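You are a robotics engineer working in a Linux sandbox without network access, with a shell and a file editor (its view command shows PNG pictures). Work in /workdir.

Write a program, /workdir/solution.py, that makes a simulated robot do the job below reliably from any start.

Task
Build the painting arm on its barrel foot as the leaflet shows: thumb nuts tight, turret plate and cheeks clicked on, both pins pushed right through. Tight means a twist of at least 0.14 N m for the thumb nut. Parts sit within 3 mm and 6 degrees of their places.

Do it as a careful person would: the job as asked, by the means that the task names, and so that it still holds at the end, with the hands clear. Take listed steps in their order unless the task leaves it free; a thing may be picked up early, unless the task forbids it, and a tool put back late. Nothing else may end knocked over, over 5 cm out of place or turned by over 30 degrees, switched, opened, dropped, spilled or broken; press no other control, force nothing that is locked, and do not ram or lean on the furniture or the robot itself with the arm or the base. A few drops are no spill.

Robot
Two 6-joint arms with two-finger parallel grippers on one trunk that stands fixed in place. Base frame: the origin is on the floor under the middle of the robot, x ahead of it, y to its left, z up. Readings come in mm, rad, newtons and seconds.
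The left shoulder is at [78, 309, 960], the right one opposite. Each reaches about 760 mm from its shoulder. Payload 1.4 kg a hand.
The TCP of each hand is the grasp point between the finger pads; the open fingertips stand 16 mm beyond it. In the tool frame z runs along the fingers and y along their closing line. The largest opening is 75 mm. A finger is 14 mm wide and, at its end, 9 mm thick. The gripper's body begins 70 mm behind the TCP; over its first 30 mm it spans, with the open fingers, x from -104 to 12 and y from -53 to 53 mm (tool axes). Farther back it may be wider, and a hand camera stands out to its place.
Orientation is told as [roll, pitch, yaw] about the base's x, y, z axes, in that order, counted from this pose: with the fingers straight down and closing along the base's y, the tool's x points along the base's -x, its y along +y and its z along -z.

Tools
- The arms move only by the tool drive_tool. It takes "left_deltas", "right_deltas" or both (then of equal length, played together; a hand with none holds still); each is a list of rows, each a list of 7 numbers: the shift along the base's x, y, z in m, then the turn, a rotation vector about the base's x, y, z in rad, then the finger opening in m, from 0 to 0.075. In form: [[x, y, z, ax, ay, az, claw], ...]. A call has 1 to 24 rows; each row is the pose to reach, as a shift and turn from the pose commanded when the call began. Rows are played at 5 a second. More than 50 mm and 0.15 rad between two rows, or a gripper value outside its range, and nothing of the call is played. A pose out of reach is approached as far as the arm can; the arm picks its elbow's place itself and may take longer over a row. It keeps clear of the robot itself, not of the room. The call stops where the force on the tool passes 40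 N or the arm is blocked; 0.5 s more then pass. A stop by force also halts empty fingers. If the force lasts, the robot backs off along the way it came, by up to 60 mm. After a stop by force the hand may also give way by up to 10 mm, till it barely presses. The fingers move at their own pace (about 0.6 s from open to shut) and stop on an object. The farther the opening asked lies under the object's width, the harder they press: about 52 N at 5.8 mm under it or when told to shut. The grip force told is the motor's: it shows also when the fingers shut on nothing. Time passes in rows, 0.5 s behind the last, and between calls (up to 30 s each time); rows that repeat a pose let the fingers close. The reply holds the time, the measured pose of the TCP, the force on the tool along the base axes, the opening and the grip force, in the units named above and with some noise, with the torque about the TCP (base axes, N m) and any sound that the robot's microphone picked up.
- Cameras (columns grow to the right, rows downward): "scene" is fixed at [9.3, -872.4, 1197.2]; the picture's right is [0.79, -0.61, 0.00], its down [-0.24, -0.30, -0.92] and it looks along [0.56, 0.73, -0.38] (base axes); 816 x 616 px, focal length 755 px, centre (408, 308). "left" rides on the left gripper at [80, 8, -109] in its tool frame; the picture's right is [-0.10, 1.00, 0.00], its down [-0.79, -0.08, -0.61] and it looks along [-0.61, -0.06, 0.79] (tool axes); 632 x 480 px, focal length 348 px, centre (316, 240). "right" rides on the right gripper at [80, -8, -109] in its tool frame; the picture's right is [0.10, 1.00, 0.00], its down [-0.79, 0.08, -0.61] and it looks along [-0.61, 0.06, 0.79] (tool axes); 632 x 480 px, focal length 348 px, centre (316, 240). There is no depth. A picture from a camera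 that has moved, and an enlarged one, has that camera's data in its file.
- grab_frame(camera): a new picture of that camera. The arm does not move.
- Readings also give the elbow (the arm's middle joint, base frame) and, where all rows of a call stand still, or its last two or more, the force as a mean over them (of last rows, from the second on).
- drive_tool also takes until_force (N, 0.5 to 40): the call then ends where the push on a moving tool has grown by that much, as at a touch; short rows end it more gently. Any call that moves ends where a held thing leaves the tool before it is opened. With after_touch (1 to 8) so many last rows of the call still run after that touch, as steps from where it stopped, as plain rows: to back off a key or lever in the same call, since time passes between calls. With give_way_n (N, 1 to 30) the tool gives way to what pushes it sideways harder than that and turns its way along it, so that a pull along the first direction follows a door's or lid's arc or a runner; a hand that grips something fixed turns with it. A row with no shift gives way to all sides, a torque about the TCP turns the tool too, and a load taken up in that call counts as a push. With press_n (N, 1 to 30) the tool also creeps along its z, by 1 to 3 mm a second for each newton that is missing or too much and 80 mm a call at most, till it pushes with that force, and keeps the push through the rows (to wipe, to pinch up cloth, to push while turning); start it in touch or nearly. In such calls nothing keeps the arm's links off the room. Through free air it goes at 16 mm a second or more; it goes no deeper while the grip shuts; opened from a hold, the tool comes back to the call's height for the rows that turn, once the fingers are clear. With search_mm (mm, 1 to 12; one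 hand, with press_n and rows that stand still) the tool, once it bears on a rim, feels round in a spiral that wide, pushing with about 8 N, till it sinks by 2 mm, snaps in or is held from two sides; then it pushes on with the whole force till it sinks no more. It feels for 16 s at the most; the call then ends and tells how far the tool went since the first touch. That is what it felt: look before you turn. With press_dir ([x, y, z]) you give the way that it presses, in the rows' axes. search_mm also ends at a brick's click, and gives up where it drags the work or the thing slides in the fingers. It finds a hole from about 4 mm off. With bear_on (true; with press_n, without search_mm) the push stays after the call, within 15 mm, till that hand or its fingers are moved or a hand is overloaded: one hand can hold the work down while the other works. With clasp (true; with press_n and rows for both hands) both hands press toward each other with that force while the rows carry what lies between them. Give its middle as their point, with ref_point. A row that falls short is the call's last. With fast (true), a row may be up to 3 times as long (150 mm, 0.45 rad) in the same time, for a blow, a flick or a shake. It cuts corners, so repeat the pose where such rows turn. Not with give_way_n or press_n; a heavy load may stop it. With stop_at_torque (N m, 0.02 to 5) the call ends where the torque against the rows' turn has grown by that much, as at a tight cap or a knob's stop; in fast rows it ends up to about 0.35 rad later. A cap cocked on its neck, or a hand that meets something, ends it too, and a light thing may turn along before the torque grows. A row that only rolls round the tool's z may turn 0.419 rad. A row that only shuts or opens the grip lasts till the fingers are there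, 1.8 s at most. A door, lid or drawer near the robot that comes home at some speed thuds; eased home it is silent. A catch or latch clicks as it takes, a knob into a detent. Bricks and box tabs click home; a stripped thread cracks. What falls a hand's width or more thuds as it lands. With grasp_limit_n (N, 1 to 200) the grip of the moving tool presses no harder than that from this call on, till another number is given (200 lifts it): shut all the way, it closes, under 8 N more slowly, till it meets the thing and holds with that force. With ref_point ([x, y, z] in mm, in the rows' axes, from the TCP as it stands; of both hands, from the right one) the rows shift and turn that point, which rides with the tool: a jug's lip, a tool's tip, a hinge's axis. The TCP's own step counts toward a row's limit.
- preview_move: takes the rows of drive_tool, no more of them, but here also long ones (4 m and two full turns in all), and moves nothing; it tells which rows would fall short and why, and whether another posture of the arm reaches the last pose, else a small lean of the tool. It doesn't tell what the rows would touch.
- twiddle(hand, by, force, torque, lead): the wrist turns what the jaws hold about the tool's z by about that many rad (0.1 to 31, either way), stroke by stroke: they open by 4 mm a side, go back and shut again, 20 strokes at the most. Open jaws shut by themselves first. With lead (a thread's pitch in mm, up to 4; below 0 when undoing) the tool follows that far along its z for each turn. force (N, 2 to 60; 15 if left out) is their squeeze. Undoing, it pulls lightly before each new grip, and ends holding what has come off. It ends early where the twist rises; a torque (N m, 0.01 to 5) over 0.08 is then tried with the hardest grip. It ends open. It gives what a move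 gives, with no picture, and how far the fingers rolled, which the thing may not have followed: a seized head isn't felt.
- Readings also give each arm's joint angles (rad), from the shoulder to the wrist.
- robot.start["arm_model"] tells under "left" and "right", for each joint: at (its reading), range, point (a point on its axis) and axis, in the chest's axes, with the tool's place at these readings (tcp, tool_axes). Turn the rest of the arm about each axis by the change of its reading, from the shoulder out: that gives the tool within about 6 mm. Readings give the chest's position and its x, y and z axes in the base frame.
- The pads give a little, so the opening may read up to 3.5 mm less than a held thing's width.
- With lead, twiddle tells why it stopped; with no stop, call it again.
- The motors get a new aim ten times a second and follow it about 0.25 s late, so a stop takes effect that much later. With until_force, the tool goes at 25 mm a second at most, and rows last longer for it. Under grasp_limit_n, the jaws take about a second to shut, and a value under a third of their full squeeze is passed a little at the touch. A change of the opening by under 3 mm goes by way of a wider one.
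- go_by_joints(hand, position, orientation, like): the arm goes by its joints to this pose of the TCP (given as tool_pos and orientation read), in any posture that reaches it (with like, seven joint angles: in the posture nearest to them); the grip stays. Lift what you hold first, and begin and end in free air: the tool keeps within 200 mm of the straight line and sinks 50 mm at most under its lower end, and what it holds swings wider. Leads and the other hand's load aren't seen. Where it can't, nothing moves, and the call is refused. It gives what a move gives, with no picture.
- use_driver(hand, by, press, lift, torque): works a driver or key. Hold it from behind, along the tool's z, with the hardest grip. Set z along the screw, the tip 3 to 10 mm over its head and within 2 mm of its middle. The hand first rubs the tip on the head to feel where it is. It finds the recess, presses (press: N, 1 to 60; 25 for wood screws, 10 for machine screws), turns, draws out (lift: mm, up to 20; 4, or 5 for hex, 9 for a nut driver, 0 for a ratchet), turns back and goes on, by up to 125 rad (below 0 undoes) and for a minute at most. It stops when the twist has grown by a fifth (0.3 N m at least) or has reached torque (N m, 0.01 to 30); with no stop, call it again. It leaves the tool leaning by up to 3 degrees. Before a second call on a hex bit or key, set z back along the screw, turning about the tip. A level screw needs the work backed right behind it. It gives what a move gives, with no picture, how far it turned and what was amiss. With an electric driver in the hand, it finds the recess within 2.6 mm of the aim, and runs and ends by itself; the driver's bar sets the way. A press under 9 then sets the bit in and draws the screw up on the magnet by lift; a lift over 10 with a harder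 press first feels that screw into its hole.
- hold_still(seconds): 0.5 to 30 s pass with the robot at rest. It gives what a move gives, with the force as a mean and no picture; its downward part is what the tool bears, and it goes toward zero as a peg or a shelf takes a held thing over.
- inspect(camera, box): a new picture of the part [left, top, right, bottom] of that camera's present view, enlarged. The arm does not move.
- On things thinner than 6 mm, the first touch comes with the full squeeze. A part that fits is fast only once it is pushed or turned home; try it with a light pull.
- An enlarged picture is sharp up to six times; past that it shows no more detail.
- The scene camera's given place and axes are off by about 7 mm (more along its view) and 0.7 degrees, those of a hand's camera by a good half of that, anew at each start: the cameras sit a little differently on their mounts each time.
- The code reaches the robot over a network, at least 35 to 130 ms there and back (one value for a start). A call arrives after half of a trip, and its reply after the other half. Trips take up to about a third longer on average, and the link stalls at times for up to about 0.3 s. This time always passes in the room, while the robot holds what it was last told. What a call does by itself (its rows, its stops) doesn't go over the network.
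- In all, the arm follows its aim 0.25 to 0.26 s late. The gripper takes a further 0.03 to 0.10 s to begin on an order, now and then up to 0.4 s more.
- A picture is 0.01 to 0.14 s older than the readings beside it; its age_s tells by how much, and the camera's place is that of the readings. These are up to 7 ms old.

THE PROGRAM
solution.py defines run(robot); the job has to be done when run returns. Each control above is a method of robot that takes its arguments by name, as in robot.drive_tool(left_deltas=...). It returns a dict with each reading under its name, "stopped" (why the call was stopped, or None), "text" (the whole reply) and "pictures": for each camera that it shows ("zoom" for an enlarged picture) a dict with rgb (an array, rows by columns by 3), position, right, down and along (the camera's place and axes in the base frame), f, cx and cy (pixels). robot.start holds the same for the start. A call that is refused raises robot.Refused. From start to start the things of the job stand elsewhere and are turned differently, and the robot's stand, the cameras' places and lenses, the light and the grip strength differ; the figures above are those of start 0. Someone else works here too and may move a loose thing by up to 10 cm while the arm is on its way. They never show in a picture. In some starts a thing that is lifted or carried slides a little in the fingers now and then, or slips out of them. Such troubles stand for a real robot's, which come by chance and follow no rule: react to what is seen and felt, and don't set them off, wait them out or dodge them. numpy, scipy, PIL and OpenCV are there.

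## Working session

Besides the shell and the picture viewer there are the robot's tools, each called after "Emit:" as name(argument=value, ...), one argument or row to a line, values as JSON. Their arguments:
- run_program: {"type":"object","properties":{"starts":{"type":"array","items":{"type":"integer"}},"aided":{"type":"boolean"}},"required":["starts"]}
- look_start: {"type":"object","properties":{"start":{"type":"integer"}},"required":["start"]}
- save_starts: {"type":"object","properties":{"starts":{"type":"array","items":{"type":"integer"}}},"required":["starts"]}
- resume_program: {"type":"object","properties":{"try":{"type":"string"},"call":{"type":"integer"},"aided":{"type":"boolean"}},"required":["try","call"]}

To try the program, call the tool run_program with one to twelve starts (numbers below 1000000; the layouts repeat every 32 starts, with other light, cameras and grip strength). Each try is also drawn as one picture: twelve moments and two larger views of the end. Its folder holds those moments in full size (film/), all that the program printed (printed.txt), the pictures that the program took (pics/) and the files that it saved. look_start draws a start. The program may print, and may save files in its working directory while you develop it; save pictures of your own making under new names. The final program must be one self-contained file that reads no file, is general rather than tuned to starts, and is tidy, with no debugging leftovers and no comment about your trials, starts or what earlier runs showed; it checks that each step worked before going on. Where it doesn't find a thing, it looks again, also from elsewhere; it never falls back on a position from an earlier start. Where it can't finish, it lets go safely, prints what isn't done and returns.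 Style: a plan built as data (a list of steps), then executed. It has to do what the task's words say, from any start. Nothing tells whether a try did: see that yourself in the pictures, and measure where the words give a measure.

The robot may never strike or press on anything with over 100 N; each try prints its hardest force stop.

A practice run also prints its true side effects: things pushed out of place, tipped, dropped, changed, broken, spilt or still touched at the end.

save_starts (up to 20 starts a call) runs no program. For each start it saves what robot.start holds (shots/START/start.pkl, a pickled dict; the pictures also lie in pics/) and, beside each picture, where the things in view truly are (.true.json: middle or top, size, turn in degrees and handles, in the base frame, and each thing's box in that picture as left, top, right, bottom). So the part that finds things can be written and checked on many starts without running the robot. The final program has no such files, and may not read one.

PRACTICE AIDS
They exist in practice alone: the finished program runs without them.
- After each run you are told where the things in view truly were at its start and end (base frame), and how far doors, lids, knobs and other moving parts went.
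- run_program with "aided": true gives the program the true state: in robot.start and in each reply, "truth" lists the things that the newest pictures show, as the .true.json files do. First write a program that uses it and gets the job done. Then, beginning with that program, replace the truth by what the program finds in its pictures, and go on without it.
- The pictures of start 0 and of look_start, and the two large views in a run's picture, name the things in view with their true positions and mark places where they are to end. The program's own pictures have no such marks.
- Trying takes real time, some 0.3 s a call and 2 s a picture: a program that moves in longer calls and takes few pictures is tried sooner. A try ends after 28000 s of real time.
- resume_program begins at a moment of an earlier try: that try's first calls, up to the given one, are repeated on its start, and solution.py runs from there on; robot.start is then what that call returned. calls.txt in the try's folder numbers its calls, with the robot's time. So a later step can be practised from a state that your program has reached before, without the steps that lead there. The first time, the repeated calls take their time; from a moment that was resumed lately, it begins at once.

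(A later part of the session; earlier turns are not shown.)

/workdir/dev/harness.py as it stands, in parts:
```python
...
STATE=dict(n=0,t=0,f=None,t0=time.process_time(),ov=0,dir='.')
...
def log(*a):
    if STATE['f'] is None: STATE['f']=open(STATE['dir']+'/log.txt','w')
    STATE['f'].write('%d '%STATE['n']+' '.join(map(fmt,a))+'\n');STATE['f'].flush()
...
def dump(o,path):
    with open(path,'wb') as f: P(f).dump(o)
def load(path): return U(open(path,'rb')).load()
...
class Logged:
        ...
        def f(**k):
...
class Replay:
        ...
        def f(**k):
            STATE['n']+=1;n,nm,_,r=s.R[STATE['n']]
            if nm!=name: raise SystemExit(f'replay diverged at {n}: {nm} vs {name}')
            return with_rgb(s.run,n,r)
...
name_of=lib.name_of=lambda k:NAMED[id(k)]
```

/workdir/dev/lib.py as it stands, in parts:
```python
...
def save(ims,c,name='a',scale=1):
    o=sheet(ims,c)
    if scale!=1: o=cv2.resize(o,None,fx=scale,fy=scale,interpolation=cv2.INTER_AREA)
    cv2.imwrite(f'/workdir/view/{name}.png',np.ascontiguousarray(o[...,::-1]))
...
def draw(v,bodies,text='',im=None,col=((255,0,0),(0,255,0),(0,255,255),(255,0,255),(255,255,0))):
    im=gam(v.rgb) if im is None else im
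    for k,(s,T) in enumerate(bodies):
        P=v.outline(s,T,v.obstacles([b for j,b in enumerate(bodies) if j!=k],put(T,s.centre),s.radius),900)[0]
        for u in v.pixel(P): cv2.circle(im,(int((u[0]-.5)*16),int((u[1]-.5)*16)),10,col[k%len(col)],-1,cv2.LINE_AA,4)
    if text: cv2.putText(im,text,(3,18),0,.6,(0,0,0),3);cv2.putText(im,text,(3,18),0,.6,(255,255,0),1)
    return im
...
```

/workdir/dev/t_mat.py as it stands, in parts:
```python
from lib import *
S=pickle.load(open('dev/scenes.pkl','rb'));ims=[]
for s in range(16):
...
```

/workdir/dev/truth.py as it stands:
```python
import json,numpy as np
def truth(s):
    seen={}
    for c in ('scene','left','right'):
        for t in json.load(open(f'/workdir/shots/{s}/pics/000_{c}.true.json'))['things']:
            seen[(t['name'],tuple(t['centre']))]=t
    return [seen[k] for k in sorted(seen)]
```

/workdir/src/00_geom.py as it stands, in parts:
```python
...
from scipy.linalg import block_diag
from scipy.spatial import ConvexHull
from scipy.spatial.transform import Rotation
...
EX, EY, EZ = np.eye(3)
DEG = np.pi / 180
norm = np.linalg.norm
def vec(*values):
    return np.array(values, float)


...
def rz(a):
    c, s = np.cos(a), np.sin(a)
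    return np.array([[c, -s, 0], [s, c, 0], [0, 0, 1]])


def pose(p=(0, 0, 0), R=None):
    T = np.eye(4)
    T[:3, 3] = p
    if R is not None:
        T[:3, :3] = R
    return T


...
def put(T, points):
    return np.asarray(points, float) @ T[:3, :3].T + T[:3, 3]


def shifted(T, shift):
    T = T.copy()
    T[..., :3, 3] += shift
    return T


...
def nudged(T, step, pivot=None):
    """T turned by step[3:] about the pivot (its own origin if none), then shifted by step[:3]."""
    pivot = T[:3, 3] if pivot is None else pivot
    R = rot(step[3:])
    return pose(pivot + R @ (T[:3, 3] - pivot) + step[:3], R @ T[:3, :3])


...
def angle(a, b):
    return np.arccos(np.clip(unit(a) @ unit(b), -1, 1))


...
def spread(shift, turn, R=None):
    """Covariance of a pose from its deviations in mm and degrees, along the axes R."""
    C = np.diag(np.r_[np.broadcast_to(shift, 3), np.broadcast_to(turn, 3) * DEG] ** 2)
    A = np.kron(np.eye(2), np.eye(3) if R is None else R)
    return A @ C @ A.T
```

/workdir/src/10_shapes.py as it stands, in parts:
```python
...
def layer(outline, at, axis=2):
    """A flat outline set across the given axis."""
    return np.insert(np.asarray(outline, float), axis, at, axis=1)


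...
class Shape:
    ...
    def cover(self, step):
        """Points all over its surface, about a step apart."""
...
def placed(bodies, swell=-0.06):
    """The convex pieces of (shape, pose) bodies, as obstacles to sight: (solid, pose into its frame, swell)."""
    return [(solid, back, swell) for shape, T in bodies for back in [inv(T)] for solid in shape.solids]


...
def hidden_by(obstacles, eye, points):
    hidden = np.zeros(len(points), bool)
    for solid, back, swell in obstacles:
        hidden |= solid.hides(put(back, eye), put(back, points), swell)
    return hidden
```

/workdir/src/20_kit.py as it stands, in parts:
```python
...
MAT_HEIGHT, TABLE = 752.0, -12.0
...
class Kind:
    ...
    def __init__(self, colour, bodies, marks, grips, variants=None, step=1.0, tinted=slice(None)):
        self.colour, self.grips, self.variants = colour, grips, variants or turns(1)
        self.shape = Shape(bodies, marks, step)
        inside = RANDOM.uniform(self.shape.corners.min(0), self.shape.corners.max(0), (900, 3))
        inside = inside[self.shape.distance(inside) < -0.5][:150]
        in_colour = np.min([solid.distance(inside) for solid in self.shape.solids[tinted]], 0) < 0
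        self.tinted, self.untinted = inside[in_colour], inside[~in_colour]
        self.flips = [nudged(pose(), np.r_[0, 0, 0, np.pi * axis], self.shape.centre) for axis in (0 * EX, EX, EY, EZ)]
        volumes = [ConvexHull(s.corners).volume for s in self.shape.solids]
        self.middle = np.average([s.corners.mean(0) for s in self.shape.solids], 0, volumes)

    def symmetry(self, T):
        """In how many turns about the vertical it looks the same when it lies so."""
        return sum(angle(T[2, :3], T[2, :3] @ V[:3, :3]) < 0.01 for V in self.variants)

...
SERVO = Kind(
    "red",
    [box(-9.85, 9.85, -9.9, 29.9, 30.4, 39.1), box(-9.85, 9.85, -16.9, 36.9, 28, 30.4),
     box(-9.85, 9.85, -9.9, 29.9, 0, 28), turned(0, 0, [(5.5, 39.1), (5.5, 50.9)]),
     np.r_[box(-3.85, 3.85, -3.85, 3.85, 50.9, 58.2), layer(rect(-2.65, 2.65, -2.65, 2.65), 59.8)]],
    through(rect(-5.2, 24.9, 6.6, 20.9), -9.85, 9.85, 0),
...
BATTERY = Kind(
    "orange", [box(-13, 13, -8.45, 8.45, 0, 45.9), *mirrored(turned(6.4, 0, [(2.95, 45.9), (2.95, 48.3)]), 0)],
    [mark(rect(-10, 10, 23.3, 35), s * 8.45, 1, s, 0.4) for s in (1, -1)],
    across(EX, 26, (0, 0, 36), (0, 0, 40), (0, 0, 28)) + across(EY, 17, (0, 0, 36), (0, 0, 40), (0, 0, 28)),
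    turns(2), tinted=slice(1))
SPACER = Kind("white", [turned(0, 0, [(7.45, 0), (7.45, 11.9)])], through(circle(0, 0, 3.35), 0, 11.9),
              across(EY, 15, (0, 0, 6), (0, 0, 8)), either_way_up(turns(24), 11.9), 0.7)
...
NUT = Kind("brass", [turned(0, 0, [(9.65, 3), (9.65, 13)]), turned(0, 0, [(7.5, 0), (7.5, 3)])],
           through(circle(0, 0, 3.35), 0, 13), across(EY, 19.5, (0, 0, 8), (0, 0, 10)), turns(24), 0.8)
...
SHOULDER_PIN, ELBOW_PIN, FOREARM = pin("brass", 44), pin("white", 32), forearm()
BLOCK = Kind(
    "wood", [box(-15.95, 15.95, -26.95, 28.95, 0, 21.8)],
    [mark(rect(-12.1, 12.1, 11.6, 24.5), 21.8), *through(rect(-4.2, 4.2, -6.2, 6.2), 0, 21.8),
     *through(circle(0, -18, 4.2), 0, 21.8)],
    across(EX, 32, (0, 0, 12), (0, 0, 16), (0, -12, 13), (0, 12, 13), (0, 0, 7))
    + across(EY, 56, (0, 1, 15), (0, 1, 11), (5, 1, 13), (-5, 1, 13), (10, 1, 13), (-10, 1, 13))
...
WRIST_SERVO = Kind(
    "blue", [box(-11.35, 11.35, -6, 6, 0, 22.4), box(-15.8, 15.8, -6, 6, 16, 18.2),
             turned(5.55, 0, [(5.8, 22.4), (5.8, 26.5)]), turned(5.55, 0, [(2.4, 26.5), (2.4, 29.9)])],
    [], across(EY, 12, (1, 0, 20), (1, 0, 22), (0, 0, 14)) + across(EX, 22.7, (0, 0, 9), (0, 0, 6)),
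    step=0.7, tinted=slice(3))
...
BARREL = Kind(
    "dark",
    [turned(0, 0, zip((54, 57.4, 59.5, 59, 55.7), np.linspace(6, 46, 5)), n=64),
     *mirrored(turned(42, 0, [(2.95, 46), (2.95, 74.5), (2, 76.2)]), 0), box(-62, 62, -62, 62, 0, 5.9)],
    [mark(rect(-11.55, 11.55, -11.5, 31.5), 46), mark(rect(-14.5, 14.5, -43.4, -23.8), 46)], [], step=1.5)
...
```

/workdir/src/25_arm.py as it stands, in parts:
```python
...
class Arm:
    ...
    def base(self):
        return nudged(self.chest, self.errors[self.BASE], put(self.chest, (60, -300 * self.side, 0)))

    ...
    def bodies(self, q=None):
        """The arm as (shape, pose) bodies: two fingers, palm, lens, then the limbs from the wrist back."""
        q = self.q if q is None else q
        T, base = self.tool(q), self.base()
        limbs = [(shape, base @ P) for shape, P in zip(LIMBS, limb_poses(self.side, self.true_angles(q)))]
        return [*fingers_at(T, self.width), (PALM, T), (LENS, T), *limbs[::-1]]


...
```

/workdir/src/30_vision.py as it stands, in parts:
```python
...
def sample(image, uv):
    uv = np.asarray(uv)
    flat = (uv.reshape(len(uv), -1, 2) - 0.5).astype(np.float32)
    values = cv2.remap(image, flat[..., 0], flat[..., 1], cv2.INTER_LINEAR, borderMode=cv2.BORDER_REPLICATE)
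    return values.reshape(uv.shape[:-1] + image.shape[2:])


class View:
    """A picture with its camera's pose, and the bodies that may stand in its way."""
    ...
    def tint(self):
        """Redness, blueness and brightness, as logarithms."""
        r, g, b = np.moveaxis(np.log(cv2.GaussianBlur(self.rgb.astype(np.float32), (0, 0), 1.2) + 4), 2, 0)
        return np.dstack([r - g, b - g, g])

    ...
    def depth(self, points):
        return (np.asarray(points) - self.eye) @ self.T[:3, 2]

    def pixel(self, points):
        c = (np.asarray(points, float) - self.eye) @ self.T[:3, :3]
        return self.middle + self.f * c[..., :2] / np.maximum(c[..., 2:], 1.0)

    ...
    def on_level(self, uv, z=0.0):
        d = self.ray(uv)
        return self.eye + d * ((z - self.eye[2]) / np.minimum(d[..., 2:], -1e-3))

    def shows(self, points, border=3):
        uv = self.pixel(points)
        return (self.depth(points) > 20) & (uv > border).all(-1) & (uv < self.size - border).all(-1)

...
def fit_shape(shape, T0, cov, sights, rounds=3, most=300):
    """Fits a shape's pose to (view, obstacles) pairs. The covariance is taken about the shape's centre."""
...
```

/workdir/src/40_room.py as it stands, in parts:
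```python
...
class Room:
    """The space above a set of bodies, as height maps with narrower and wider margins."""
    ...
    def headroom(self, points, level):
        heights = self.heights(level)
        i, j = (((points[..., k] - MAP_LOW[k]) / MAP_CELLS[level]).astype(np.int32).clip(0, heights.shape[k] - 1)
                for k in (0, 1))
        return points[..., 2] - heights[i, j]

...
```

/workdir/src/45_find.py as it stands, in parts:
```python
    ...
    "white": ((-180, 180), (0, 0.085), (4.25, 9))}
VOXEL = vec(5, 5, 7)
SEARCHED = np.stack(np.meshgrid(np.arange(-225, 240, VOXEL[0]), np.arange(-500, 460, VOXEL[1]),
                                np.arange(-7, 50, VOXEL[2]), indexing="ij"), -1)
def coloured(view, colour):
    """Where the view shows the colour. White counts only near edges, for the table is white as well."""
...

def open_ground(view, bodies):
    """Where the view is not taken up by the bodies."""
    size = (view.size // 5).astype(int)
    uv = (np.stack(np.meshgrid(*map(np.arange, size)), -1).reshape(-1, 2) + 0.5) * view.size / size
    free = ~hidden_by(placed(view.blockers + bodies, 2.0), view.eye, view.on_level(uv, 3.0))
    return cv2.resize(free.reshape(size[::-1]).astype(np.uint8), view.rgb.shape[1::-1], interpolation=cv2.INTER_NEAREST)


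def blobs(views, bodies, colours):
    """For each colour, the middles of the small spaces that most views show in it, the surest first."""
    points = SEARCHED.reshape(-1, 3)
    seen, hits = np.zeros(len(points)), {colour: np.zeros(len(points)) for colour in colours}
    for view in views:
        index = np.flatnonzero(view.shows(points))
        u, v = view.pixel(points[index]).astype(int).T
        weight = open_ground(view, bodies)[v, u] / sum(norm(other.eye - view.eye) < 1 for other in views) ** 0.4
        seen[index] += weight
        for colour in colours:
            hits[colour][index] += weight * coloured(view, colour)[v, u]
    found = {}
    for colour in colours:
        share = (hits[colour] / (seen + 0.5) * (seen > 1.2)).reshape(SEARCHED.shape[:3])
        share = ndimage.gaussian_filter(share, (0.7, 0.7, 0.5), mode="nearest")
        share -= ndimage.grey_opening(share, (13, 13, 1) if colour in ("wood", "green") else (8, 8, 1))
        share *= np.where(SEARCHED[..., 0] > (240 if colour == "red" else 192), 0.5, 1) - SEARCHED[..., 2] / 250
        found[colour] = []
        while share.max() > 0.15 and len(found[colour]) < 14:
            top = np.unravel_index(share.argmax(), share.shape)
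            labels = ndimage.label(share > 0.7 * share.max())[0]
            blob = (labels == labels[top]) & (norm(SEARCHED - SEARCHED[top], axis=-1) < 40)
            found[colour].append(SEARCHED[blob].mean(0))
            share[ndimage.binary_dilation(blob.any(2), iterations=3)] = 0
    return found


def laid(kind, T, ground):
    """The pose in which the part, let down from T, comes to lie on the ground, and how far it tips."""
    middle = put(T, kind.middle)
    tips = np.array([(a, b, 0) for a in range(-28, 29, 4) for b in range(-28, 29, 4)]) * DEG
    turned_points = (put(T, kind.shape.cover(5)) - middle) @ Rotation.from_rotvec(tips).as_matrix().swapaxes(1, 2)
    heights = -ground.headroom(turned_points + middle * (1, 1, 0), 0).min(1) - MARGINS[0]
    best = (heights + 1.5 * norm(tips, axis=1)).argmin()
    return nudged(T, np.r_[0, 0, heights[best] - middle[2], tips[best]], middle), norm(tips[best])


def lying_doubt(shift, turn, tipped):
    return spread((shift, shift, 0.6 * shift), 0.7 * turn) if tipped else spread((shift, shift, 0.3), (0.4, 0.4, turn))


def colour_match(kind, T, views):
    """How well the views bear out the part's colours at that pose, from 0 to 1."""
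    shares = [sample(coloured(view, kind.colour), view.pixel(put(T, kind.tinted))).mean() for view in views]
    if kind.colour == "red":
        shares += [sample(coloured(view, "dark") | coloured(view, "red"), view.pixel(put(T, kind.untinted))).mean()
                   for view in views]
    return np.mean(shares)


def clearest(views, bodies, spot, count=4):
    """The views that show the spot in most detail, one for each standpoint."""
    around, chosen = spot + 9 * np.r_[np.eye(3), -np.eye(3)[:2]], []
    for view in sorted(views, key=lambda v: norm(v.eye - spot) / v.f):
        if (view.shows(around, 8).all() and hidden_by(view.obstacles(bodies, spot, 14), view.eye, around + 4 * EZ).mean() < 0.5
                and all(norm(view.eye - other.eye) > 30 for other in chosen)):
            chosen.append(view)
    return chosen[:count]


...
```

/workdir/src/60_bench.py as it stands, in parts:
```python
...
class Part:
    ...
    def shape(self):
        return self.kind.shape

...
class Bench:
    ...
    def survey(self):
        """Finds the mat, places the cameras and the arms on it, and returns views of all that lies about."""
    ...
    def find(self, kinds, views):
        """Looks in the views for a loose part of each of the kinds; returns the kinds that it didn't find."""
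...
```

Emit:
run_program(
  starts=[2,5,6,9,11,12,13,15],
)

```text
start 2: the program ran to its end; ended at 83 s after 68 calls; force stops 0; side effects: none; picture: runs/011_start2/film.png
truly, at the start (base frame, mm): base servo middle [266.0, 68.0, 770.0], turned 90.0 degrees; battery middle [319.0, 263.0, 776.0], turned 131.0 degrees; spacer middle [263.0, -84.0, 746.0], turned -24.0 degrees; spacer middle [552.0, 27.0, 758.0], turned -170.0 degrees; bridge plate middle [425.0, 70.0, 762.0], turned -90.0 degrees; bearing ring middle [430.0, 150.0, 763.0], turned -90.0 degrees; upper link middle [540.0, -375.0, 809.0], turned -90.0 degrees; forearm middle [621.0, -53.0, 764.0], turned 37.0 degrees; shoulder pin middle [346.0, -185.0, 767.0], turned -90.0 degrees; elbow pin middle [340.0, -245.0, 767.0], turned -90.0 degrees; wrist block middle [599.0, -176.0, 759.0], turned 39.0 degrees; wrist servo middle [345.0, -441.0, 755.0], turned 87.0 degrees; pink wrist brush middle [380.0, -365.0, 799.0], turned -90.0 degrees; thumb nut middle [380.0, 185.0, 758.0], turned -90.0 degrees; thumb nut middle [408.0, 313.0, 746.0], turned 102.0 degrees; turret plate middle [530.0, 132.0, 765.0], turned -90.0 degrees
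truly, at the end (base frame, mm): base servo middle [266.0, 68.0, 770.0], turned 90.0 degrees; battery middle [319.0, 263.0, 776.0], turned 131.0 degrees; spacer middle [263.0, -84.0, 746.0], turned -24.0 degrees; spacer middle [552.0, 27.0, 758.0], turned -170.0 degrees; bridge plate middle [425.0, 70.0, 762.0], turned -90.0 degrees; bearing ring middle [430.0, 150.0, 763.0], turned -90.0 degrees; upper link middle [540.0, -375.0, 809.0], turned -90.0 degrees; forearm middle [621.0, -53.0, 764.0], turned 37.0 degrees; shoulder pin middle [346.0, -185.0, 767.0], turned -90.0 degrees; elbow pin middle [340.0, -245.0, 767.0], turned -90.0 degrees; wrist block middle [599.0, -176.0, 759.0], turned 39.0 degrees; wrist servo middle [345.0, -441.0, 755.0], turned 87.0 degrees; pink wrist brush middle [380.0, -365.0, 799.0], turned -90.0 degrees; thumb nut middle [380.0, 185.0, 758.0], turned -90.0 degrees; thumb nut middle [408.0, 313.0, 746.0], turned 102.0 degrees; turret plate middle [530.0, 132.0, 765.0], turned -90.0 degrees

start 5: the program ran to its end; ended at 84 s after 66 calls; force stops 0; side effects: none; picture: runs/011_start5/film.png
truly, at the start (base frame, mm): base servo middle [426.0, 196.0, 782.0], turned -83.0 degrees; battery middle [290.0, 36.0, 776.0], turned -36.0 degrees; spacer middle [350.0, 2.0, 758.0], turned -108.0 degrees; spacer middle [577.0, 179.0, 758.0], turned 141.0 degrees; bridge plate middle [425.0, 20.0, 762.0], turned -90.0 degrees; bearing ring middle [430.0, 100.0, 763.0], turned -90.0 degrees; upper link middle [540.0, -425.0, 809.0], turned -90.0 degrees; forearm middle [577.0, -346.0, 763.0], turned -155.0 degrees; shoulder pin middle [346.0, -235.0, 767.0], turned -90.0 degrees; elbow pin middle [340.0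, -295.0, 767.0], turned -90.0 degrees; wrist block middle [603.0, -50.0, 756.0], turned 76.0 degrees; wrist servo middle [571.0, -209.0, 767.0], turned 144.0 degrees; pink wrist brush middle [380.0, -415.0, 799.0], turned -90.0 degrees; thumb nut middle [366.0, 113.0, 758.0], turned -70.0 degrees; thumb nut middle [442.0, 279.0, 746.0], turned -15.0 degrees; turret plate middle [530.0, 82.0, 765.0], turned -90.0 degrees
truly, at the end (base frame, mm): base servo middle [426.0, 196.0, 782.0], turned -83.0 degrees; battery middle [290.0, 36.0, 776.0], turned -36.0 degrees; spacer middle [350.0, 2.0, 758.0], turned -108.0 degrees; spacer middle [577.0, 179.0, 758.0], turned 141.0 degrees; bridge plate middle [425.0, 20.0, 762.0], turned -90.0 degrees; bearing ring middle [430.0, 100.0, 763.0], turned -90.0 degrees; upper link middle [540.0, -425.0, 809.0], turned -90.0 degrees; forearm middle [577.0, -346.0, 763.0], turned -155.0 degrees; shoulder pin middle [346.0, -235.0, 767.0], turned -90.0 degrees; elbow pin middle [340.0, -295.0, 767.0], turned -90.0 degrees; wrist block middle [603.0, -50.0, 756.0], turned 76.0 degrees; wrist servo middle [571.0, -209.0, 767.0], turned 144.0 degrees; pink wrist brush middle [380.0, -415.0, 799.0], turned -90.0 degrees; thumb nut middle [366.0, 113.0, 758.0], turned -70.0 degrees; turret plate middle [530.0, 82.0, 765.0], turned -90.0 degrees; shoulder cheek middle [455.0, 175.0, 780.0], turned -90.0 degrees

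start 6: the program ran to its end; ended at 87 s after 64 calls; force stops 0; side effects: none; picture: runs/011_start6/film.png
truly, at the start (base frame, mm): base servo middle [485.0, 348.0, 770.0], turned -41.0 degrees; battery middle [439.0, -93.0, 776.0], turned -124.0 degrees; spacer middle [446.0, 38.0, 758.0], turned 67.0 degrees; spacer middle [692.0, 318.0, 746.0], turned -7.0 degrees; bridge plate middle [525.0, 120.0, 762.0], turned -90.0 degrees; bearing ring middle [530.0, 200.0, 763.0], turned -90.0 degrees; upper link middle [640.0, -325.0, 809.0], turned -90.0 degrees; forearm middle [700.0, -153.0, 753.0], turned 105.0 degrees; shoulder pin middle [446.0, -135.0, 767.0], turned -90.0 degrees; elbow pin middle [440.0, -195.0, 767.0], turned -90.0 degrees; wrist block middle [354.0, -15.0, 756.0], turned 79.0 degrees; wrist servo middle [519.0, -278.0, 767.0], turned -95.0 degrees; pink wrist brush middle [480.0, -315.0, 799.0], turned -90.0 degrees; thumb nut middle [480.0, 235.0, 758.0], turned -90.0 degrees; thumb nut middle [480.0, 285.0, 758.0], turned -90.0 degrees; turret plate middle [630.0, 182.0, 765.0], turned -90.0 degrees
truly, at the end (base frame, mm): base servo middle [485.0, 348.0, 770.0], turned -41.0 degrees; battery middle [439.0, -93.0, 776.0], turned -124.0 degrees; spacer middle [446.0, 38.0, 758.0], turned 67.0 degrees; spacer middle [692.0, 318.0, 746.0], turned -7.0 degrees; bridge plate middle [525.0, 120.0, 762.0], turned -90.0 degrees; bearing ring middle [530.0, 200.0, 763.0], turned -90.0 degrees; upper link middle [640.0, -325.0, 809.0], turned -90.0 degrees; forearm middle [700.0, -153.0, 753.0], turned 105.0 degrees; shoulder pin middle [446.0, -135.0, 767.0], turned -90.0 degrees; elbow pin middle [440.0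, -195.0, 767.0], turned -90.0 degrees; wrist block middle [354.0, -15.0, 756.0], turned 79.0 degrees; wrist servo middle [519.0, -278.0, 767.0], turned -95.0 degrees; pink wrist brush middle [480.0, -315.0, 799.0], turned -90.0 degrees; thumb nut middle [480.0, 235.0, 758.0], turned -90.0 degrees; thumb nut middle [480.0, 285.0, 758.0], turned -90.0 degrees; turret plate middle [630.0, 182.0, 765.0], turned -90.0 degrees

start 9: the program ran to its end; ended at 82 s after 62 calls; force stops 0; side effects: none; picture: runs/011_start9/film.png
truly, at the start (base frame, mm): base servo middle [436.0, 380.0, 770.0], turned -74.0 degrees; battery middle [254.0, 344.0, 764.0], turned -140.0 degrees; spacer middle [575.0, 133.0, 746.0], turned 74.0 degrees; spacer middle [308.0, 330.0, 746.0], turned 112.0 degrees; bridge plate middle [375.0, 120.0, 762.0], turned -90.0 degrees; bearing ring middle [380.0, 200.0, 763.0], turned -90.0 degrees; upper link middle [490.0, -325.0, 809.0], turned -90.0 degrees; forearm middle [563.0, -54.0, 759.0], turned -99.0 degrees; shoulder pin middle [296.0, -135.0, 767.0], turned -90.0 degrees; elbow pin middle [290.0, -195.0, 767.0], turned -90.0 degrees; wrist block middle [265.0, -375.0, 760.0], turned -38.0 degrees; wrist servo middle [482.0, -416.0, 755.0], turned 39.0 degrees; pink wrist brush middle [330.0, -315.0, 799.0], turned -90.0 degrees; thumb nut middle [306.0, 250.0, 758.0], turned -164.0 degrees; thumb nut middle [324.0, 370.0, 746.0], turned -39.0 degrees; turret plate middle [480.0, 182.0, 765.0], turned -90.0 degrees
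truly, at the end (base frame, mm): base servo middle [436.0, 380.0, 770.0], turned -74.0 degrees; battery middle [254.0, 344.0, 764.0], turned -140.0 degrees; spacer middle [575.0, 133.0, 746.0], turned 74.0 degrees; spacer middle [308.0, 330.0, 746.0], turned 112.0 degrees; bridge plate middle [375.0, 120.0, 762.0], turned -90.0 degrees; bearing ring middle [380.0, 200.0, 763.0], turned -90.0 degrees; upper link middle [490.0, -325.0, 809.0], turned -90.0 degrees; forearm middle [563.0, -54.0, 759.0], turned -99.0 degrees; shoulder pin middle [296.0, -135.0, 767.0], turned -90.0 degrees; elbow pin middle [290.0, -195.0, 767.0], turned -90.0 degrees; wrist block middle [265.0, -375.0, 760.0], turned -38.0 degrees; wrist servo middle [482.0, -416.0, 755.0], turned 39.0 degrees; pink wrist brush middle [330.0, -315.0, 799.0], turned -90.0 degrees; thumb nut middle [306.0, 250.0, 758.0], turned -164.0 degrees; thumb nut middle [324.0, 370.0, 746.0], turned -39.0 degrees; turret plate middle [480.0, 182.0, 765.0], turned -90.0 degrees

start 11: the program ran to its end; ended at 83 s after 70 calls; force stops 0; side effects: none; picture: runs/011_start11/film.png
truly, at the start (base frame, mm): base servo middle [208.0, -290.0, 770.0], turned -90.0 degrees; battery middle [258.0, -109.0, 776.0], turned -62.0 degrees; spacer middle [320.0, -35.0, 758.0], turned -104.0 degrees; spacer middle [580.0, 158.0, 746.0], turned 7.0 degrees; bridge plate middle [375.0, 20.0, 762.0], turned -90.0 degrees; bearing ring middle [380.0, 100.0, 763.0], turned -90.0 degrees; upper link middle [490.0, -425.0, 809.0], turned -90.0 degrees; forearm middle [485.0, -333.0, 771.0], turned -138.0 degrees; shoulder pin middle [296.0, -235.0, 767.0], turned -90.0 degrees; elbow pin middle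 [290.0, -295.0, 767.0], turned -90.0 degrees; wrist block middle [579.0, -219.0, 751.0], turned 30.0 degrees; wrist servo middle [293.0, -430.0, 767.0], turned 10.0 degrees; pink wrist brush middle [330.0, -415.0, 799.0], turned -90.0 degrees; thumb nut middle [357.0, 153.0, 758.0], turned -70.0 degrees; thumb nut middle [350.0, 206.0, 758.0], turned 61.0 degrees; turret plate middle [480.0, 82.0, 765.0], turned -90.0 degrees
truly, at the end (base frame, mm): base servo middle [208.0, -290.0, 770.0], turned -90.0 degrees; battery middle [258.0, -109.0, 776.0], turned -62.0 degrees; spacer middle [320.0, -35.0, 758.0], turned -104.0 degrees; spacer middle [580.0, 158.0, 746.0], turned 7.0 degrees; bridge plate middle [375.0, 20.0, 762.0], turned -90.0 degrees; bearing ring middle [380.0, 100.0, 763.0], turned -90.0 degrees; upper link middle [490.0, -425.0, 809.0], turned -90.0 degrees; forearm middle [485.0, -333.0, 771.0], turned -138.0 degrees; shoulder pin middle [296.0, -235.0, 767.0], turned -90.0 degrees; elbow pin middle [290.0, -295.0, 767.0], turned -90.0 degrees; wrist block middle [579.0, -219.0, 751.0], turned 30.0 degrees; wrist servo middle [293.0, -430.0, 767.0], turned 10.0 degrees; pink wrist brush middle [330.0, -415.0, 799.0], turned -90.0 degrees; thumb nut middle [357.0, 153.0, 758.0], turned -70.0 degrees; thumb nut middle [350.0, 206.0, 758.0], turned 61.0 degrees; turret plate middle [480.0, 82.0, 765.0], turned -90.0 degrees

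start 12: the program ran to its end; ended at 86 s after 66 calls; force stops 0; side effects: none; picture: runs/011_start12/film.png
truly, at the start (base frame, mm): base servo middle [700.0, 108.0, 770.0], turned -98.0 degrees; battery middle [444.0, 333.0, 764.0], turned 61.0 degrees; spacer middle [487.0, 123.0, 758.0], turned 9.0 degrees; spacer middle [455.0, 289.0, 746.0], turned 123.0 degrees; bridge plate middle [525.0, 70.0, 762.0], turned -90.0 degrees; bearing ring middle [530.0, 150.0, 763.0], turned -90.0 degrees; upper link middle [640.0, -375.0, 809.0], turned -90.0 degrees; forearm middle [410.0, -78.0, 771.0], turned -56.0 degrees; shoulder pin middle [446.0, -185.0, 767.0], turned -90.0 degrees; elbow pin middle [440.0, -245.0, 767.0], turned -90.0 degrees; wrist block middle [504.0, -297.0, 763.0], turned 27.0 degrees; wrist servo middle [352.0, -259.0, 746.0], turned 109.0 degrees; pink wrist brush middle [480.0, -365.0, 799.0], turned -90.0 degrees; thumb nut middle [480.0, 185.0, 758.0], turned -90.0 degrees; thumb nut middle [481.0, 221.0, 758.0], turned -113.0 degrees; turret plate middle [630.0, 132.0, 765.0], turned -90.0 degrees
truly, at the end (base frame, mm): base servo middle [700.0, 108.0, 770.0], turned -98.0 degrees; battery middle [444.0, 333.0, 764.0], turned 61.0 degrees; spacer middle [487.0, 123.0, 758.0], turned 9.0 degrees; spacer middle [455.0, 289.0, 746.0], turned 123.0 degrees; bridge plate middle [525.0, 70.0, 762.0], turned -90.0 degrees; bearing ring middle [530.0, 150.0, 763.0], turned -90.0 degrees; upper link middle [640.0, -375.0, 809.0], turned -90.0 degrees; forearm middle [410.0, -78.0, 771.0], turned -56.0 degrees; shoulder pin middle [446.0, -185.0, 767.0], turned -90.0 degrees; elbow pin middle [440.0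, -245.0, 767.0], turned -90.0 degrees; wrist block middle [504.0, -297.0, 763.0], turned 27.0 degrees; wrist servo middle [352.0, -259.0, 746.0], turned 109.0 degrees; pink wrist brush middle [480.0, -365.0, 799.0], turned -90.0 degrees; thumb nut middle [480.0, 185.0, 758.0], turned -90.0 degrees; thumb nut middle [481.0, 221.0, 758.0], turned -113.0 degrees; turret plate middle [630.0, 132.0, 765.0], turned -90.0 degrees

start 13: the program ran to its end; ended at 86 s after 68 calls; force stops 0; side effects: none; picture: runs/011_start13/film.png
truly, at the start (base frame, mm): base servo middle [307.0, 57.0, 782.0], turned -167.0 degrees; battery middle [334.0, -26.0, 776.0], turned -179.0 degrees; spacer middle [331.0, 179.0, 758.0], turned -153.0 degrees; spacer middle [527.0, 337.0, 746.0], turned -4.0 degrees; bridge plate middle [425.0, 120.0, 762.0], turned -90.0 degrees; bearing ring middle [430.0, 200.0, 763.0], turned -90.0 degrees; upper link middle [540.0, -325.0, 809.0], turned -90.0 degrees; forearm middle [627.0, -240.0, 764.0], turned 26.0 degrees; shoulder pin middle [346.0, -135.0, 767.0], turned -90.0 degrees; elbow pin middle [340.0, -195.0, 767.0], turned -90.0 degrees; wrist block middle [590.0, -32.0, 760.0], turned -174.0 degrees; wrist servo middle [504.0, -343.0, 767.0], turned -172.0 degrees; pink wrist brush middle [380.0, -315.0, 799.0], turned -90.0 degrees; thumb nut middle [377.0, 198.0, 758.0], turned -151.0 degrees; thumb nut middle [360.0, 385.0, 746.0], turned -69.0 degrees; turret plate middle [530.0, 182.0, 765.0], turned -90.0 degrees
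truly, at the end (base frame, mm): base servo middle [307.0, 57.0, 782.0], turned -167.0 degrees; battery middle [334.0, -26.0, 776.0], turned -179.0 degrees; spacer middle [331.0, 179.0, 758.0], turned -153.0 degrees; spacer middle [527.0, 337.0, 746.0], turned -4.0 degrees; bridge plate middle [425.0, 120.0, 762.0], turned -90.0 degrees; bearing ring middle [430.0, 200.0, 763.0], turned -90.0 degrees; upper link middle [540.0, -325.0, 809.0], turned -90.0 degrees; forearm middle [627.0, -240.0, 764.0], turned 26.0 degrees; shoulder pin middle [346.0, -135.0, 767.0], turned -90.0 degrees; elbow pin middle [340.0, -195.0, 767.0], turned -90.0 degrees; wrist block middle [590.0, -32.0, 760.0], turned -174.0 degrees; wrist servo middle [504.0, -343.0, 767.0], turned -172.0 degrees; pink wrist brush middle [380.0, -315.0, 799.0], turned -90.0 degrees; thumb nut middle [377.0, 198.0, 758.0], turned -151.0 degrees; thumb nut middle [360.0, 385.0, 746.0], turned -69.0 degrees; turret plate middle [530.0, 182.0, 765.0], turned -90.0 degrees

start 15: the program ran to its end; ended at 91 s after 70 calls; force stops 0; side effects: none; picture: runs/011_start15/film.png
truly, at the start (base frame, mm): base servo middle [285.0, 159.0, 782.0], turned 2.0 degrees; battery middle [572.0, 360.0, 776.0], turned 105.0 degrees; spacer middle [509.0, 446.0, 746.0], turned -159.0 degrees; spacer middle [529.0, 401.0, 746.0], turned -59.0 degrees; bridge plate middle [425.0, 170.0, 762.0], turned -90.0 degrees; bearing ring middle [430.0, 250.0, 763.0], turned -90.0 degrees; upper link middle [540.0, -275.0, 809.0], turned -90.0 degrees; forearm middle [433.0, -207.0, 771.0], turned 162.0 degrees; shoulder pin middle [346.0, -85.0, 767.0], turned -90.0 degrees; elbow pin middle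 [340.0, -145.0, 767.0], turned -90.0 degrees; wrist block middle [601.0, 142.0, 756.0], turned 97.0 degrees; wrist servo middle [266.0, -76.0, 755.0], turned -141.0 degrees; pink wrist brush middle [380.0, -265.0, 799.0], turned -90.0 degrees; thumb nut middle [364.0, 299.0, 758.0], turned 170.0 degrees; thumb nut middle [391.0, 359.0, 758.0], turned 63.0 degrees; turret plate middle [530.0, 232.0, 765.0], turned -90.0 degrees
truly, at the end (base frame, mm): base servo middle [285.0, 159.0, 782.0], turned 2.0 degrees; battery middle [572.0, 360.0, 776.0], turned 105.0 degrees; spacer middle [509.0, 446.0, 746.0], turned -159.0 degrees; spacer middle [529.0, 401.0, 746.0], turned -59.0 degrees; bridge plate middle [425.0, 170.0, 762.0], turned -90.0 degrees; bearing ring middle [430.0, 250.0, 763.0], turned -90.0 degrees; upper link middle [540.0, -275.0, 809.0], turned -90.0 degrees; forearm middle [433.0, -207.0, 771.0], turned 162.0 degrees; shoulder pin middle [346.0, -85.0, 767.0], turned -90.0 degrees; elbow pin middle [340.0, -145.0, 767.0], turned -90.0 degrees; wrist block middle [601.0, 142.0, 756.0], turned 97.0 degrees; wrist servo middle [266.0, -76.0, 755.0], turned -141.0 degrees; pink wrist brush middle [380.0, -265.0, 799.0], turned -90.0 degrees; thumb nut middle [364.0, 299.0, 758.0], turned 170.0 degrees; thumb nut middle [391.0, 359.0, 758.0], turned 63.0 degrees; turret plate middle [530.0, 232.0, 765.0], turned -90.0 degrees
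```

```bash
cd /workdir; cd dev; cat > t1.py <<'E'
from harness import *
from truth import truth
S=pickle.load(open('scenes.pkl','rb'));ims=[]
for run in ('010_start1','011_start2','011_start15','011_start6'):
    b,V=load(f'../runs/{run}/survey.pkl');s=int(run.split('start')[1]);O=S[s][0]
    for t in [t for t in truth(s) if t['name']=='spacer' and t['centre'][2]<750][-1:]:
        c=vec(*t['centre'])-O;vs=[v for v in V[1:] if v.shows([c],10)[0]][:7];print(run,c,len(vs))
        for v in vs:
            u=v.pixel(c);r=v.f*25/v.depth(c);M=np.array([[70/r,0,69.5-(u[0]-.5)*70/r],[0,70/r,69.5-(u[1]-.5)*70/r]])
            ims.append(cv2.warpAffine(v.rgb,M,(140,140),flags=cv2.INTER_CUBIC))
        ims+=[ims[0]*0]*(7-len(vs))
save(ims,7)
E
python t1.py
```

```text
010_start1 [152. 139.  -6.] 7
011_start2 [-197.  -29.   -6.] 5
011_start15 [ 69. 356.  -6.] 7
011_start6 [132. 323.  -6.] 7
```

View /workdir/view/a.png

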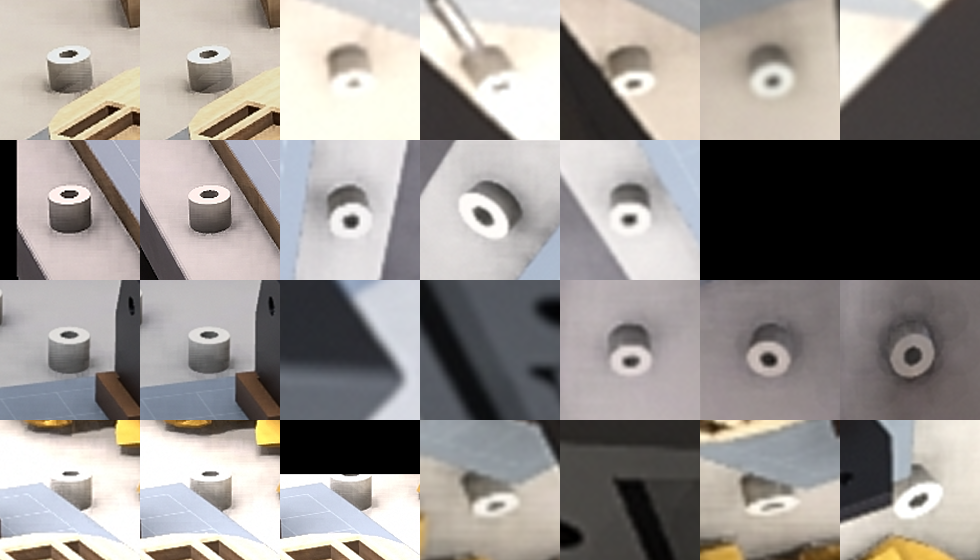

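```bash
cd /workdir; python - <<'E'
p='src/45_find.py';s=open(p).read()
a=s.index('def open_ground');b=s.index('def laid(')
s=s[:a]+'''def open_ground(view, bodies):
    """Where the view is not taken up by the bodies."""
    size = (view.size // 5).astype(int)
    uv = (np.stack(np.meshgrid(*map(np.arange, size)), -1).reshape(-1, 2) + 0.5) * view.size / size
    free = ~hidden_by(placed(view.blockers + bodies, 2.0), view.eye, view.on_level(uv, 3.0))
    return cv2.resize(free.reshape(size[::-1]).astype(np.uint8), view.rgb.shape[1::-1], interpolation=cv2.INTER_NEAREST)


def peaks(share, places, least, most):
    """The middles of the highest patches in a map of the places, the highest first."""
    found = []
    while share.max() > least and len(found) < most:
        top = np.unravel_index(share.argmax(), share.shape)
        labels = ndimage.label(share > 0.7 * share.max())[0]
        patch = places[labels == labels[top]]
        patch = patch[norm(patch - places[top], axis=1) < 40, :]
        found.append(patch.mean(0))
        share[cKDTree(patch[:, :2]).query(places[:, :, 0, :2], distance_upper_bound=16)[0] < 16] = 0
    return found


def blobs(views, bodies, colours):
    """For each colour, the middles of the small spaces that most views show in it, the surest first."""
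    points, weights = SEARCHED.reshape(-1, 3), []
    seen, hits = np.zeros(len(points)), {colour: np.zeros(len(points)) for colour in colours}
    for view in views:
        index = np.flatnonzero(view.shows(points))
        u, v = view.pixel(points[index]).astype(int).T
        weights.append(open_ground(view, bodies) / np.float32(sum(norm(o.eye - view.eye) < 1 for o in views) ** 0.4))
        seen[index] += weights[-1][v, u]
        for colour in colours:
            hits[colour][index] += weights[-1][v, u] * coloured(view, colour)[v, u]
    found, by_the_cloth = {}, (SEARCHED[..., 0] > 145) & (SEARCHED[..., 1] > 260)
    for colour in colours:
        share = (hits[colour] / (seen + 0.5) * (seen > 1.2)).reshape(SEARCHED.shape[:3])
        share = ndimage.gaussian_filter(share, (0.7, 0.7, 0.5), mode="nearest")
        share -= ndimage.grey_opening(share, (13, 13, 1) if colour in ("wood", "green") else (8, 8, 1))
        share *= np.where((SEARCHED[..., 0] > (240 if colour == "red" else 192)) | by_the_cloth, 0.5, 1)
        found[colour] = peaks(share * (1 - SEARCHED[..., 2] / 250), SEARCHED, 0.15, 10)
    if "white" in colours:
        found["white"] = eyelets(views, weights) + found["white"]
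    return found


def eyelets(views, weights):
    """The middles of upright spacers: where the views show a dark hole in a bright ring."""
    places = np.stack(np.meshgrid(np.arange(-225, 240, 1.3), np.arange(-500, 460, 1.3), (0.0, 12.0), indexing="ij"), -1)
    ring = np.zeros((9, 9), np.uint8)
    ring[[0, 4, 8, 4, 1, 1, 7, 7], [4, 0, 4, 8, 1, 7, 1, 7]] = 1
    hits, seen = np.zeros((2, *places.shape[:3]))
    for (view, weight), k in itertools.product(zip(views, weights), (0, 1)):
        uv = view.pixel(places[:, :, k])
        light, weight = sample(view.tint[..., 2], uv), sample(np.pad(weight[1:-1, 1:-1], 1), uv)
        hits[..., k] += weight * (cv2.erode(light, ring) - light).clip(0, 0.3)
        seen[..., k] += weight
    return peaks(hits / (seen + 1), places - 6 * EZ, 0.04, 6)


'''+s[b:]
a=s.index('def clearest(')
s=s[:a]+'''def clearest(views, bodies, spot, radius, count=4):
    """The views that show the ball round the spot best, one for each standpoint, as (view, obstacles)."""
    around, ranked, chosen = np.r_[np.eye(3), -np.eye(3)[:2]], [], []
    for view in views:
        if view.shows(spot + 6 * around, 5).all():
            obstacles = view.obstacles(bodies, spot, radius)
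            shown = 1 - hidden_by(obstacles, view.eye, spot + 9 * around + 4 * EZ).mean()
            whole = view.shows(spot + 0.7 * radius * around).all()
            if shown > 0.3:
                ranked.append((norm(view.eye - spot) / view.f / shown ** 2 * (1 if whole else 2), view, obstacles))
    for _, view, obstacles in sorted(ranked, key=lambda entry: entry[0]):
        if all(norm(view.eye - other.eye) > 30 for other, _ in chosen):
            chosen.append((view, obstacles))
    return chosen[:count]


def recognise(kind, spot, views, bodies):
    """The best fit of a part of this kind whose coloured middle is near the spot; None if there is none."""
    tinted_middle, ground, guesses = kind.tinted.mean(0), Room(bodies), []
    sights = clearest(views, bodies, spot, norm(kind.shape.hull - tinted_middle, axis=1).max() + 5)
    for rest, _ in kind.rests if sights else ():
        for yaw in np.arange(0, 359 / kind.symmetry(rest), min(30, 900 / kind.shape.radius)) * DEG:
            T = pose(R=rz(yaw)) @ rest
            T = shifted(T, (spot - put(T, tinted_middle)) * (1, 1, 0))
            on_ground, tip = laid(kind, T, ground)
            guesses += [(on_ground, tip > 0)] + ([(T, False), (shifted(T, TABLE * EZ), False)] if tip > 0 else [])
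    matches = [colour_match(kind, T, sights) for T, _ in guesses]
    log("match", max(matches, default=0))  # DEV
    fits = [judged(kind, guesses[k][0], guesses[k][1], 3.5, sights, ground, 60)
            for k in np.argsort(matches)[:-21:-1] if matches[k] > max(0.25, 0.7 * max(matches))]
    fits = [judged(kind, fit.T, fit.tipped, 1.5, sights, ground, 200) for fit in sorted(fits, key=lambda f: -f.score)[:3]]
    best = max(fits, key=lambda fit: fit.score, default=None)
    return best and (right_way_round(kind, best, sights, ground) if best.score > 0.15 else best)


def judged(kind, T, tipped, doubt, sights, ground, most):
    """A fit whose score takes in the colours, and whether the part would lie so."""
    fit = fit_shape(kind.shape, T, lying_doubt(doubt, 3 * doubt, tipped), sights, most=most)
    sunk = np.abs(ground.headroom(put(fit.T, kind.shape.cover(5)), 0).min() + MARGINS[0]) if tipped else 0
    fit.evidence = fit.support * (1 - 0.2 / max(fit.score, 0.01))
    fit.score *= (0.6 + 0.4 * colour_match(kind, fit.T, sights)) * fit.support / (fit.support + 20)
    fit.tipped, fit.score = tipped, fit.score - 0.01 * min(sunk, 8)
    return fit


def right_way_round(kind, fit, sights, ground):
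    """Of the half turns that give the part much the same outline, the one that the most edges bear out."""
    fits = [judged(kind, fit.T @ flip, fit.tipped, 1.2, sights, ground, 2000) for flip in kind.flips]
    log("flips", [(f.score, f.evidence) for f in fits])  # DEV
    return max(fits, key=lambda f: f.evidence)
'''
s=s.replace('''def colour_match(kind, T, views):
    """How well the views bear out the part's colours at that pose, from 0 to 1."""
    shares = [sample(coloured(view, kind.colour), view.pixel(put(T, kind.tinted))).mean() for view in views]
    if kind.colour == "red":
        shares += [sample(coloured(view, "dark") | coloured(view, "red"), view.pixel(put(T, kind.untinted))).mean()
                   for view in views]
    return np.mean(shares)
''','''def colour_match(kind, T, sights):
    """How well the views bear out the part's colours at that pose, from 0 to 1."""
    def share(points, *colours):
        return np.mean([np.max([sample(coloured(view, c), view.pixel(put(T, points))) for c in colours], 0)
                        for view, _ in sights])

    if kind.colour == "red":
        return np.sqrt(share(kind.tinted, "red") * share(kind.untinted, "dark", "red"))
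    return max(share(kind.tinted, kind.colour), 0.5 * (kind.colour == "white"))
''')
s=s.replace('''    tips = np.array([(a, b, 0) for a in range(-28, 29, 4) for b in range(-28, 29, 4)]) * DEG
    turned_points = (put(T, kind.shape.cover(5)) - middle) @ Rotation.from_rotvec(tips).as_matrix().swapaxes(1, 2)
    heights = -ground.headroom(turned_points + middle * (1, 1, 0), 0).min(1) - MARGINS[0]
    best = (heights + 1.5 * norm(tips, axis=1)).argmin()
    return nudged(T, np.r_[0, 0, heights[best] - middle[2], tips[best]], middle), norm(tips[best])
''','''    points = put(T, kind.shape.cover(5))
    level = np.ptp(points[:, 2] - ground.headroom(points, 0)) < 1
    tips = TIPS[:1] if level else TIPS
    turned_points = (points - middle) @ Rotation.from_rotvec(tips).as_matrix().swapaxes(1, 2)
    heights = -ground.headroom(turned_points + middle * (1, 1, 0), 0).min(1) - MARGINS[0]
    best = (heights + 1.5 * norm(tips, axis=1)).argmin()
    return nudged(T, np.r_[0, 0, heights[best] - middle[2], tips[best]], middle), norm(tips[best])
''')
s=s.replace('''VOXEL = vec''','''TIPS = layer(sorted(itertools.product(range(-28, 29, 4), repeat=2), key=norm), 0) * DEG
VOXEL = vec''')
open(p,'w').write(s)
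p='src/00_geom.py';s=open(p).read()
s=s.replace("import ConvexHull","import ConvexHull, cKDTree");open(p,'w').write(s)
p='src/20_kit.py';s=open(p).read()
s=s.replace('''        self.flips = [nudged(pose(), np.r_[0, 0, 0, np.pi * axis], self.shape.centre) for axis in (0 * EX, EX, EY, EZ)]
''','''        self.flips = []
        for axis in (0 * EX, EX, EY, EZ):
            flip = nudged(pose(), np.r_[0, 0, 0, np.pi * axis], self.shape.centre)
            if not any(np.allclose((known @ V)[:3, :3], flip[:3, :3]) for known in self.flips for V in self.variants):
                self.flips.append(flip)
''');open(p,'w').write(s)
E
cat > dev/t_find.py <<'E'
from harness import *
from truth import truth
S=pickle.load(open('dev/scenes.pkl','rb'));STATE['dir']='view/'+sys.argv[1];os.makedirs(STATE['dir'],exist_ok=True);ims=[]
for s in map(int,sys.argv[2:]):
    run=sorted(glob.glob(f'runs/*_start{s}/survey.pkl'))[-1]
    b,V=load(run);O=S[s][0];t0=time.time();log('START',s)
    if not hasattr(b,'fitted'): b.__class__=Builder;b.fitted={'barrel':Part(BARREL,pose(),spread(.2,.1))};b.parts=[b.fitted['barrel']]+b.parts[:9];b.furniture[0]=TRUNK,pose(np.mean([a.base()[:3,3] for a in b.arms],0))
    miss=b.find([SERVO,FOREARM,BATTERY,NUT,NUT,BLOCK,WRIST_SERVO,SPACER,SPACER],V);o=''
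    TT=[(t['name'],vec(*t['centre'])-O) for t in truth(s)]
    for p in b.parts[10:]:
        n,c=min(TT,key=lambda t:norm(t[1]-p.centre));o+=' %s:%.0f%s'%(name_of(p.kind)[:5],norm(c-p.centre),'' if p.T[2,2]>.99 else '(%d)'%(angle(p.T[:3,2],EZ)/DEG))
        v=clearest(V,b.bodies(p),p.centre,p.shape.radius)[0][0];u=v.pixel(p.centre);r=v.f*max(p.shape.radius*1.1,18)/v.depth(p.centre)
        w=View(dict(rgb=cv2.warpAffine(v.rgb,np.array([[80/r,0,79.5-(u[0]-.5)*80/r],[0,80/r,79.5-(u[1]-.5)*80/r]]),(160,160),flags=cv2.INTER_CUBIC),f=v.f*80/r,cx=80+(v.middle[0]-u[0])*80/r,cy=80+(v.middle[1]-u[1])*80/r),v.T)
        ims.append(draw(w,[(p.shape,p.T)],col=((0,255,0),)))
    ims+=[ims[0]*0]*len(miss);print(s,'%.0fs'%(time.time()-t0),o,'MISSING' if miss else '',[name_of(k) for k in miss],flush=True)
    dump(b,f'dev/found_{s}.pkl')
save(ims,9,sys.argv[1])
E
export PYTHONPATH=$PYTHONPATH; (python dev/t_find.py a 0 1 2 3 5 6 > /tmp/a.txt 2>&1 & python dev/t_find.py b 9 11 12 13 15 > /tmp/b.txt 2>&1; wait); tail -n 8 /tmp/a.txt /tmp/b.txt
```

```text
==> /tmp/a.txt <==
0 32s  SERVO:1 FOREA:1(89) BATTE:0 NUT:0 NUT:0 BLOCK:0 WRIST:0 SPACE:0 SPACE:0  []
1 33s  SERVO:1 FOREA:1(90) BATTE:0 NUT:0 NUT:0 BLOCK:0 WRIST:0 SPACE:0 SPACE:0  []
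2 35s  SERVO:0 FOREA:1(10) BATTE:0 NUT:1 NUT:0 BLOCK:1(14) WRIST:0 SPACE:0 SPACE:0  []
3 32s  SERVO:1 FOREA:0(90) BATTE:1(89) NUT:1(90) NUT:0 BLOCK:0(26) WRIST:0 SPACE:0 SPACE:70  []
5 31s  SERVO:0 FOREA:1(90) BATTE:0 NUT:0 NUT:0 WRIST:0 SPACE:0 SPACE:0 MISSING ['BLOCK']
6 27s  SERVO:1 FOREA:1(89) BATTE:0 NUT:0 NUT:0 BLOCK:0(90) WRIST:0 SPACE:0 SPACE:1  []

==> /tmp/b.txt <==
9 45s  SERVO:0 FOREA:1 BATTE:1 BLOCK:1(18) WRIST:0 SPACE:0 SPACE:0 MISSING ['NUT', 'NUT']
11 45s  SERVO:0 FOREA:0 BATTE:0 NUT:0 NUT:0 BLOCK:0 WRIST:0 SPACE:0 SPACE:0  []
12 28s  SERVO:0 FOREA:0 BATTE:0 NUT:0 NUT:0 BLOCK:0 WRIST:1(89) SPACE:0 SPACE:0  []
13 34s  SERVO:0 FOREA:1(9) BATTE:0 NUT:1 NUT:1 BLOCK:1(19) WRIST:0 SPACE:0 SPACE:0  []
15 33s  SERVO:0 FOREA:0 BATTE:1 NUT:0 NUT:0 BLOCK:0(23) WRIST:0 SPACE:0 SPACE:0  []
```

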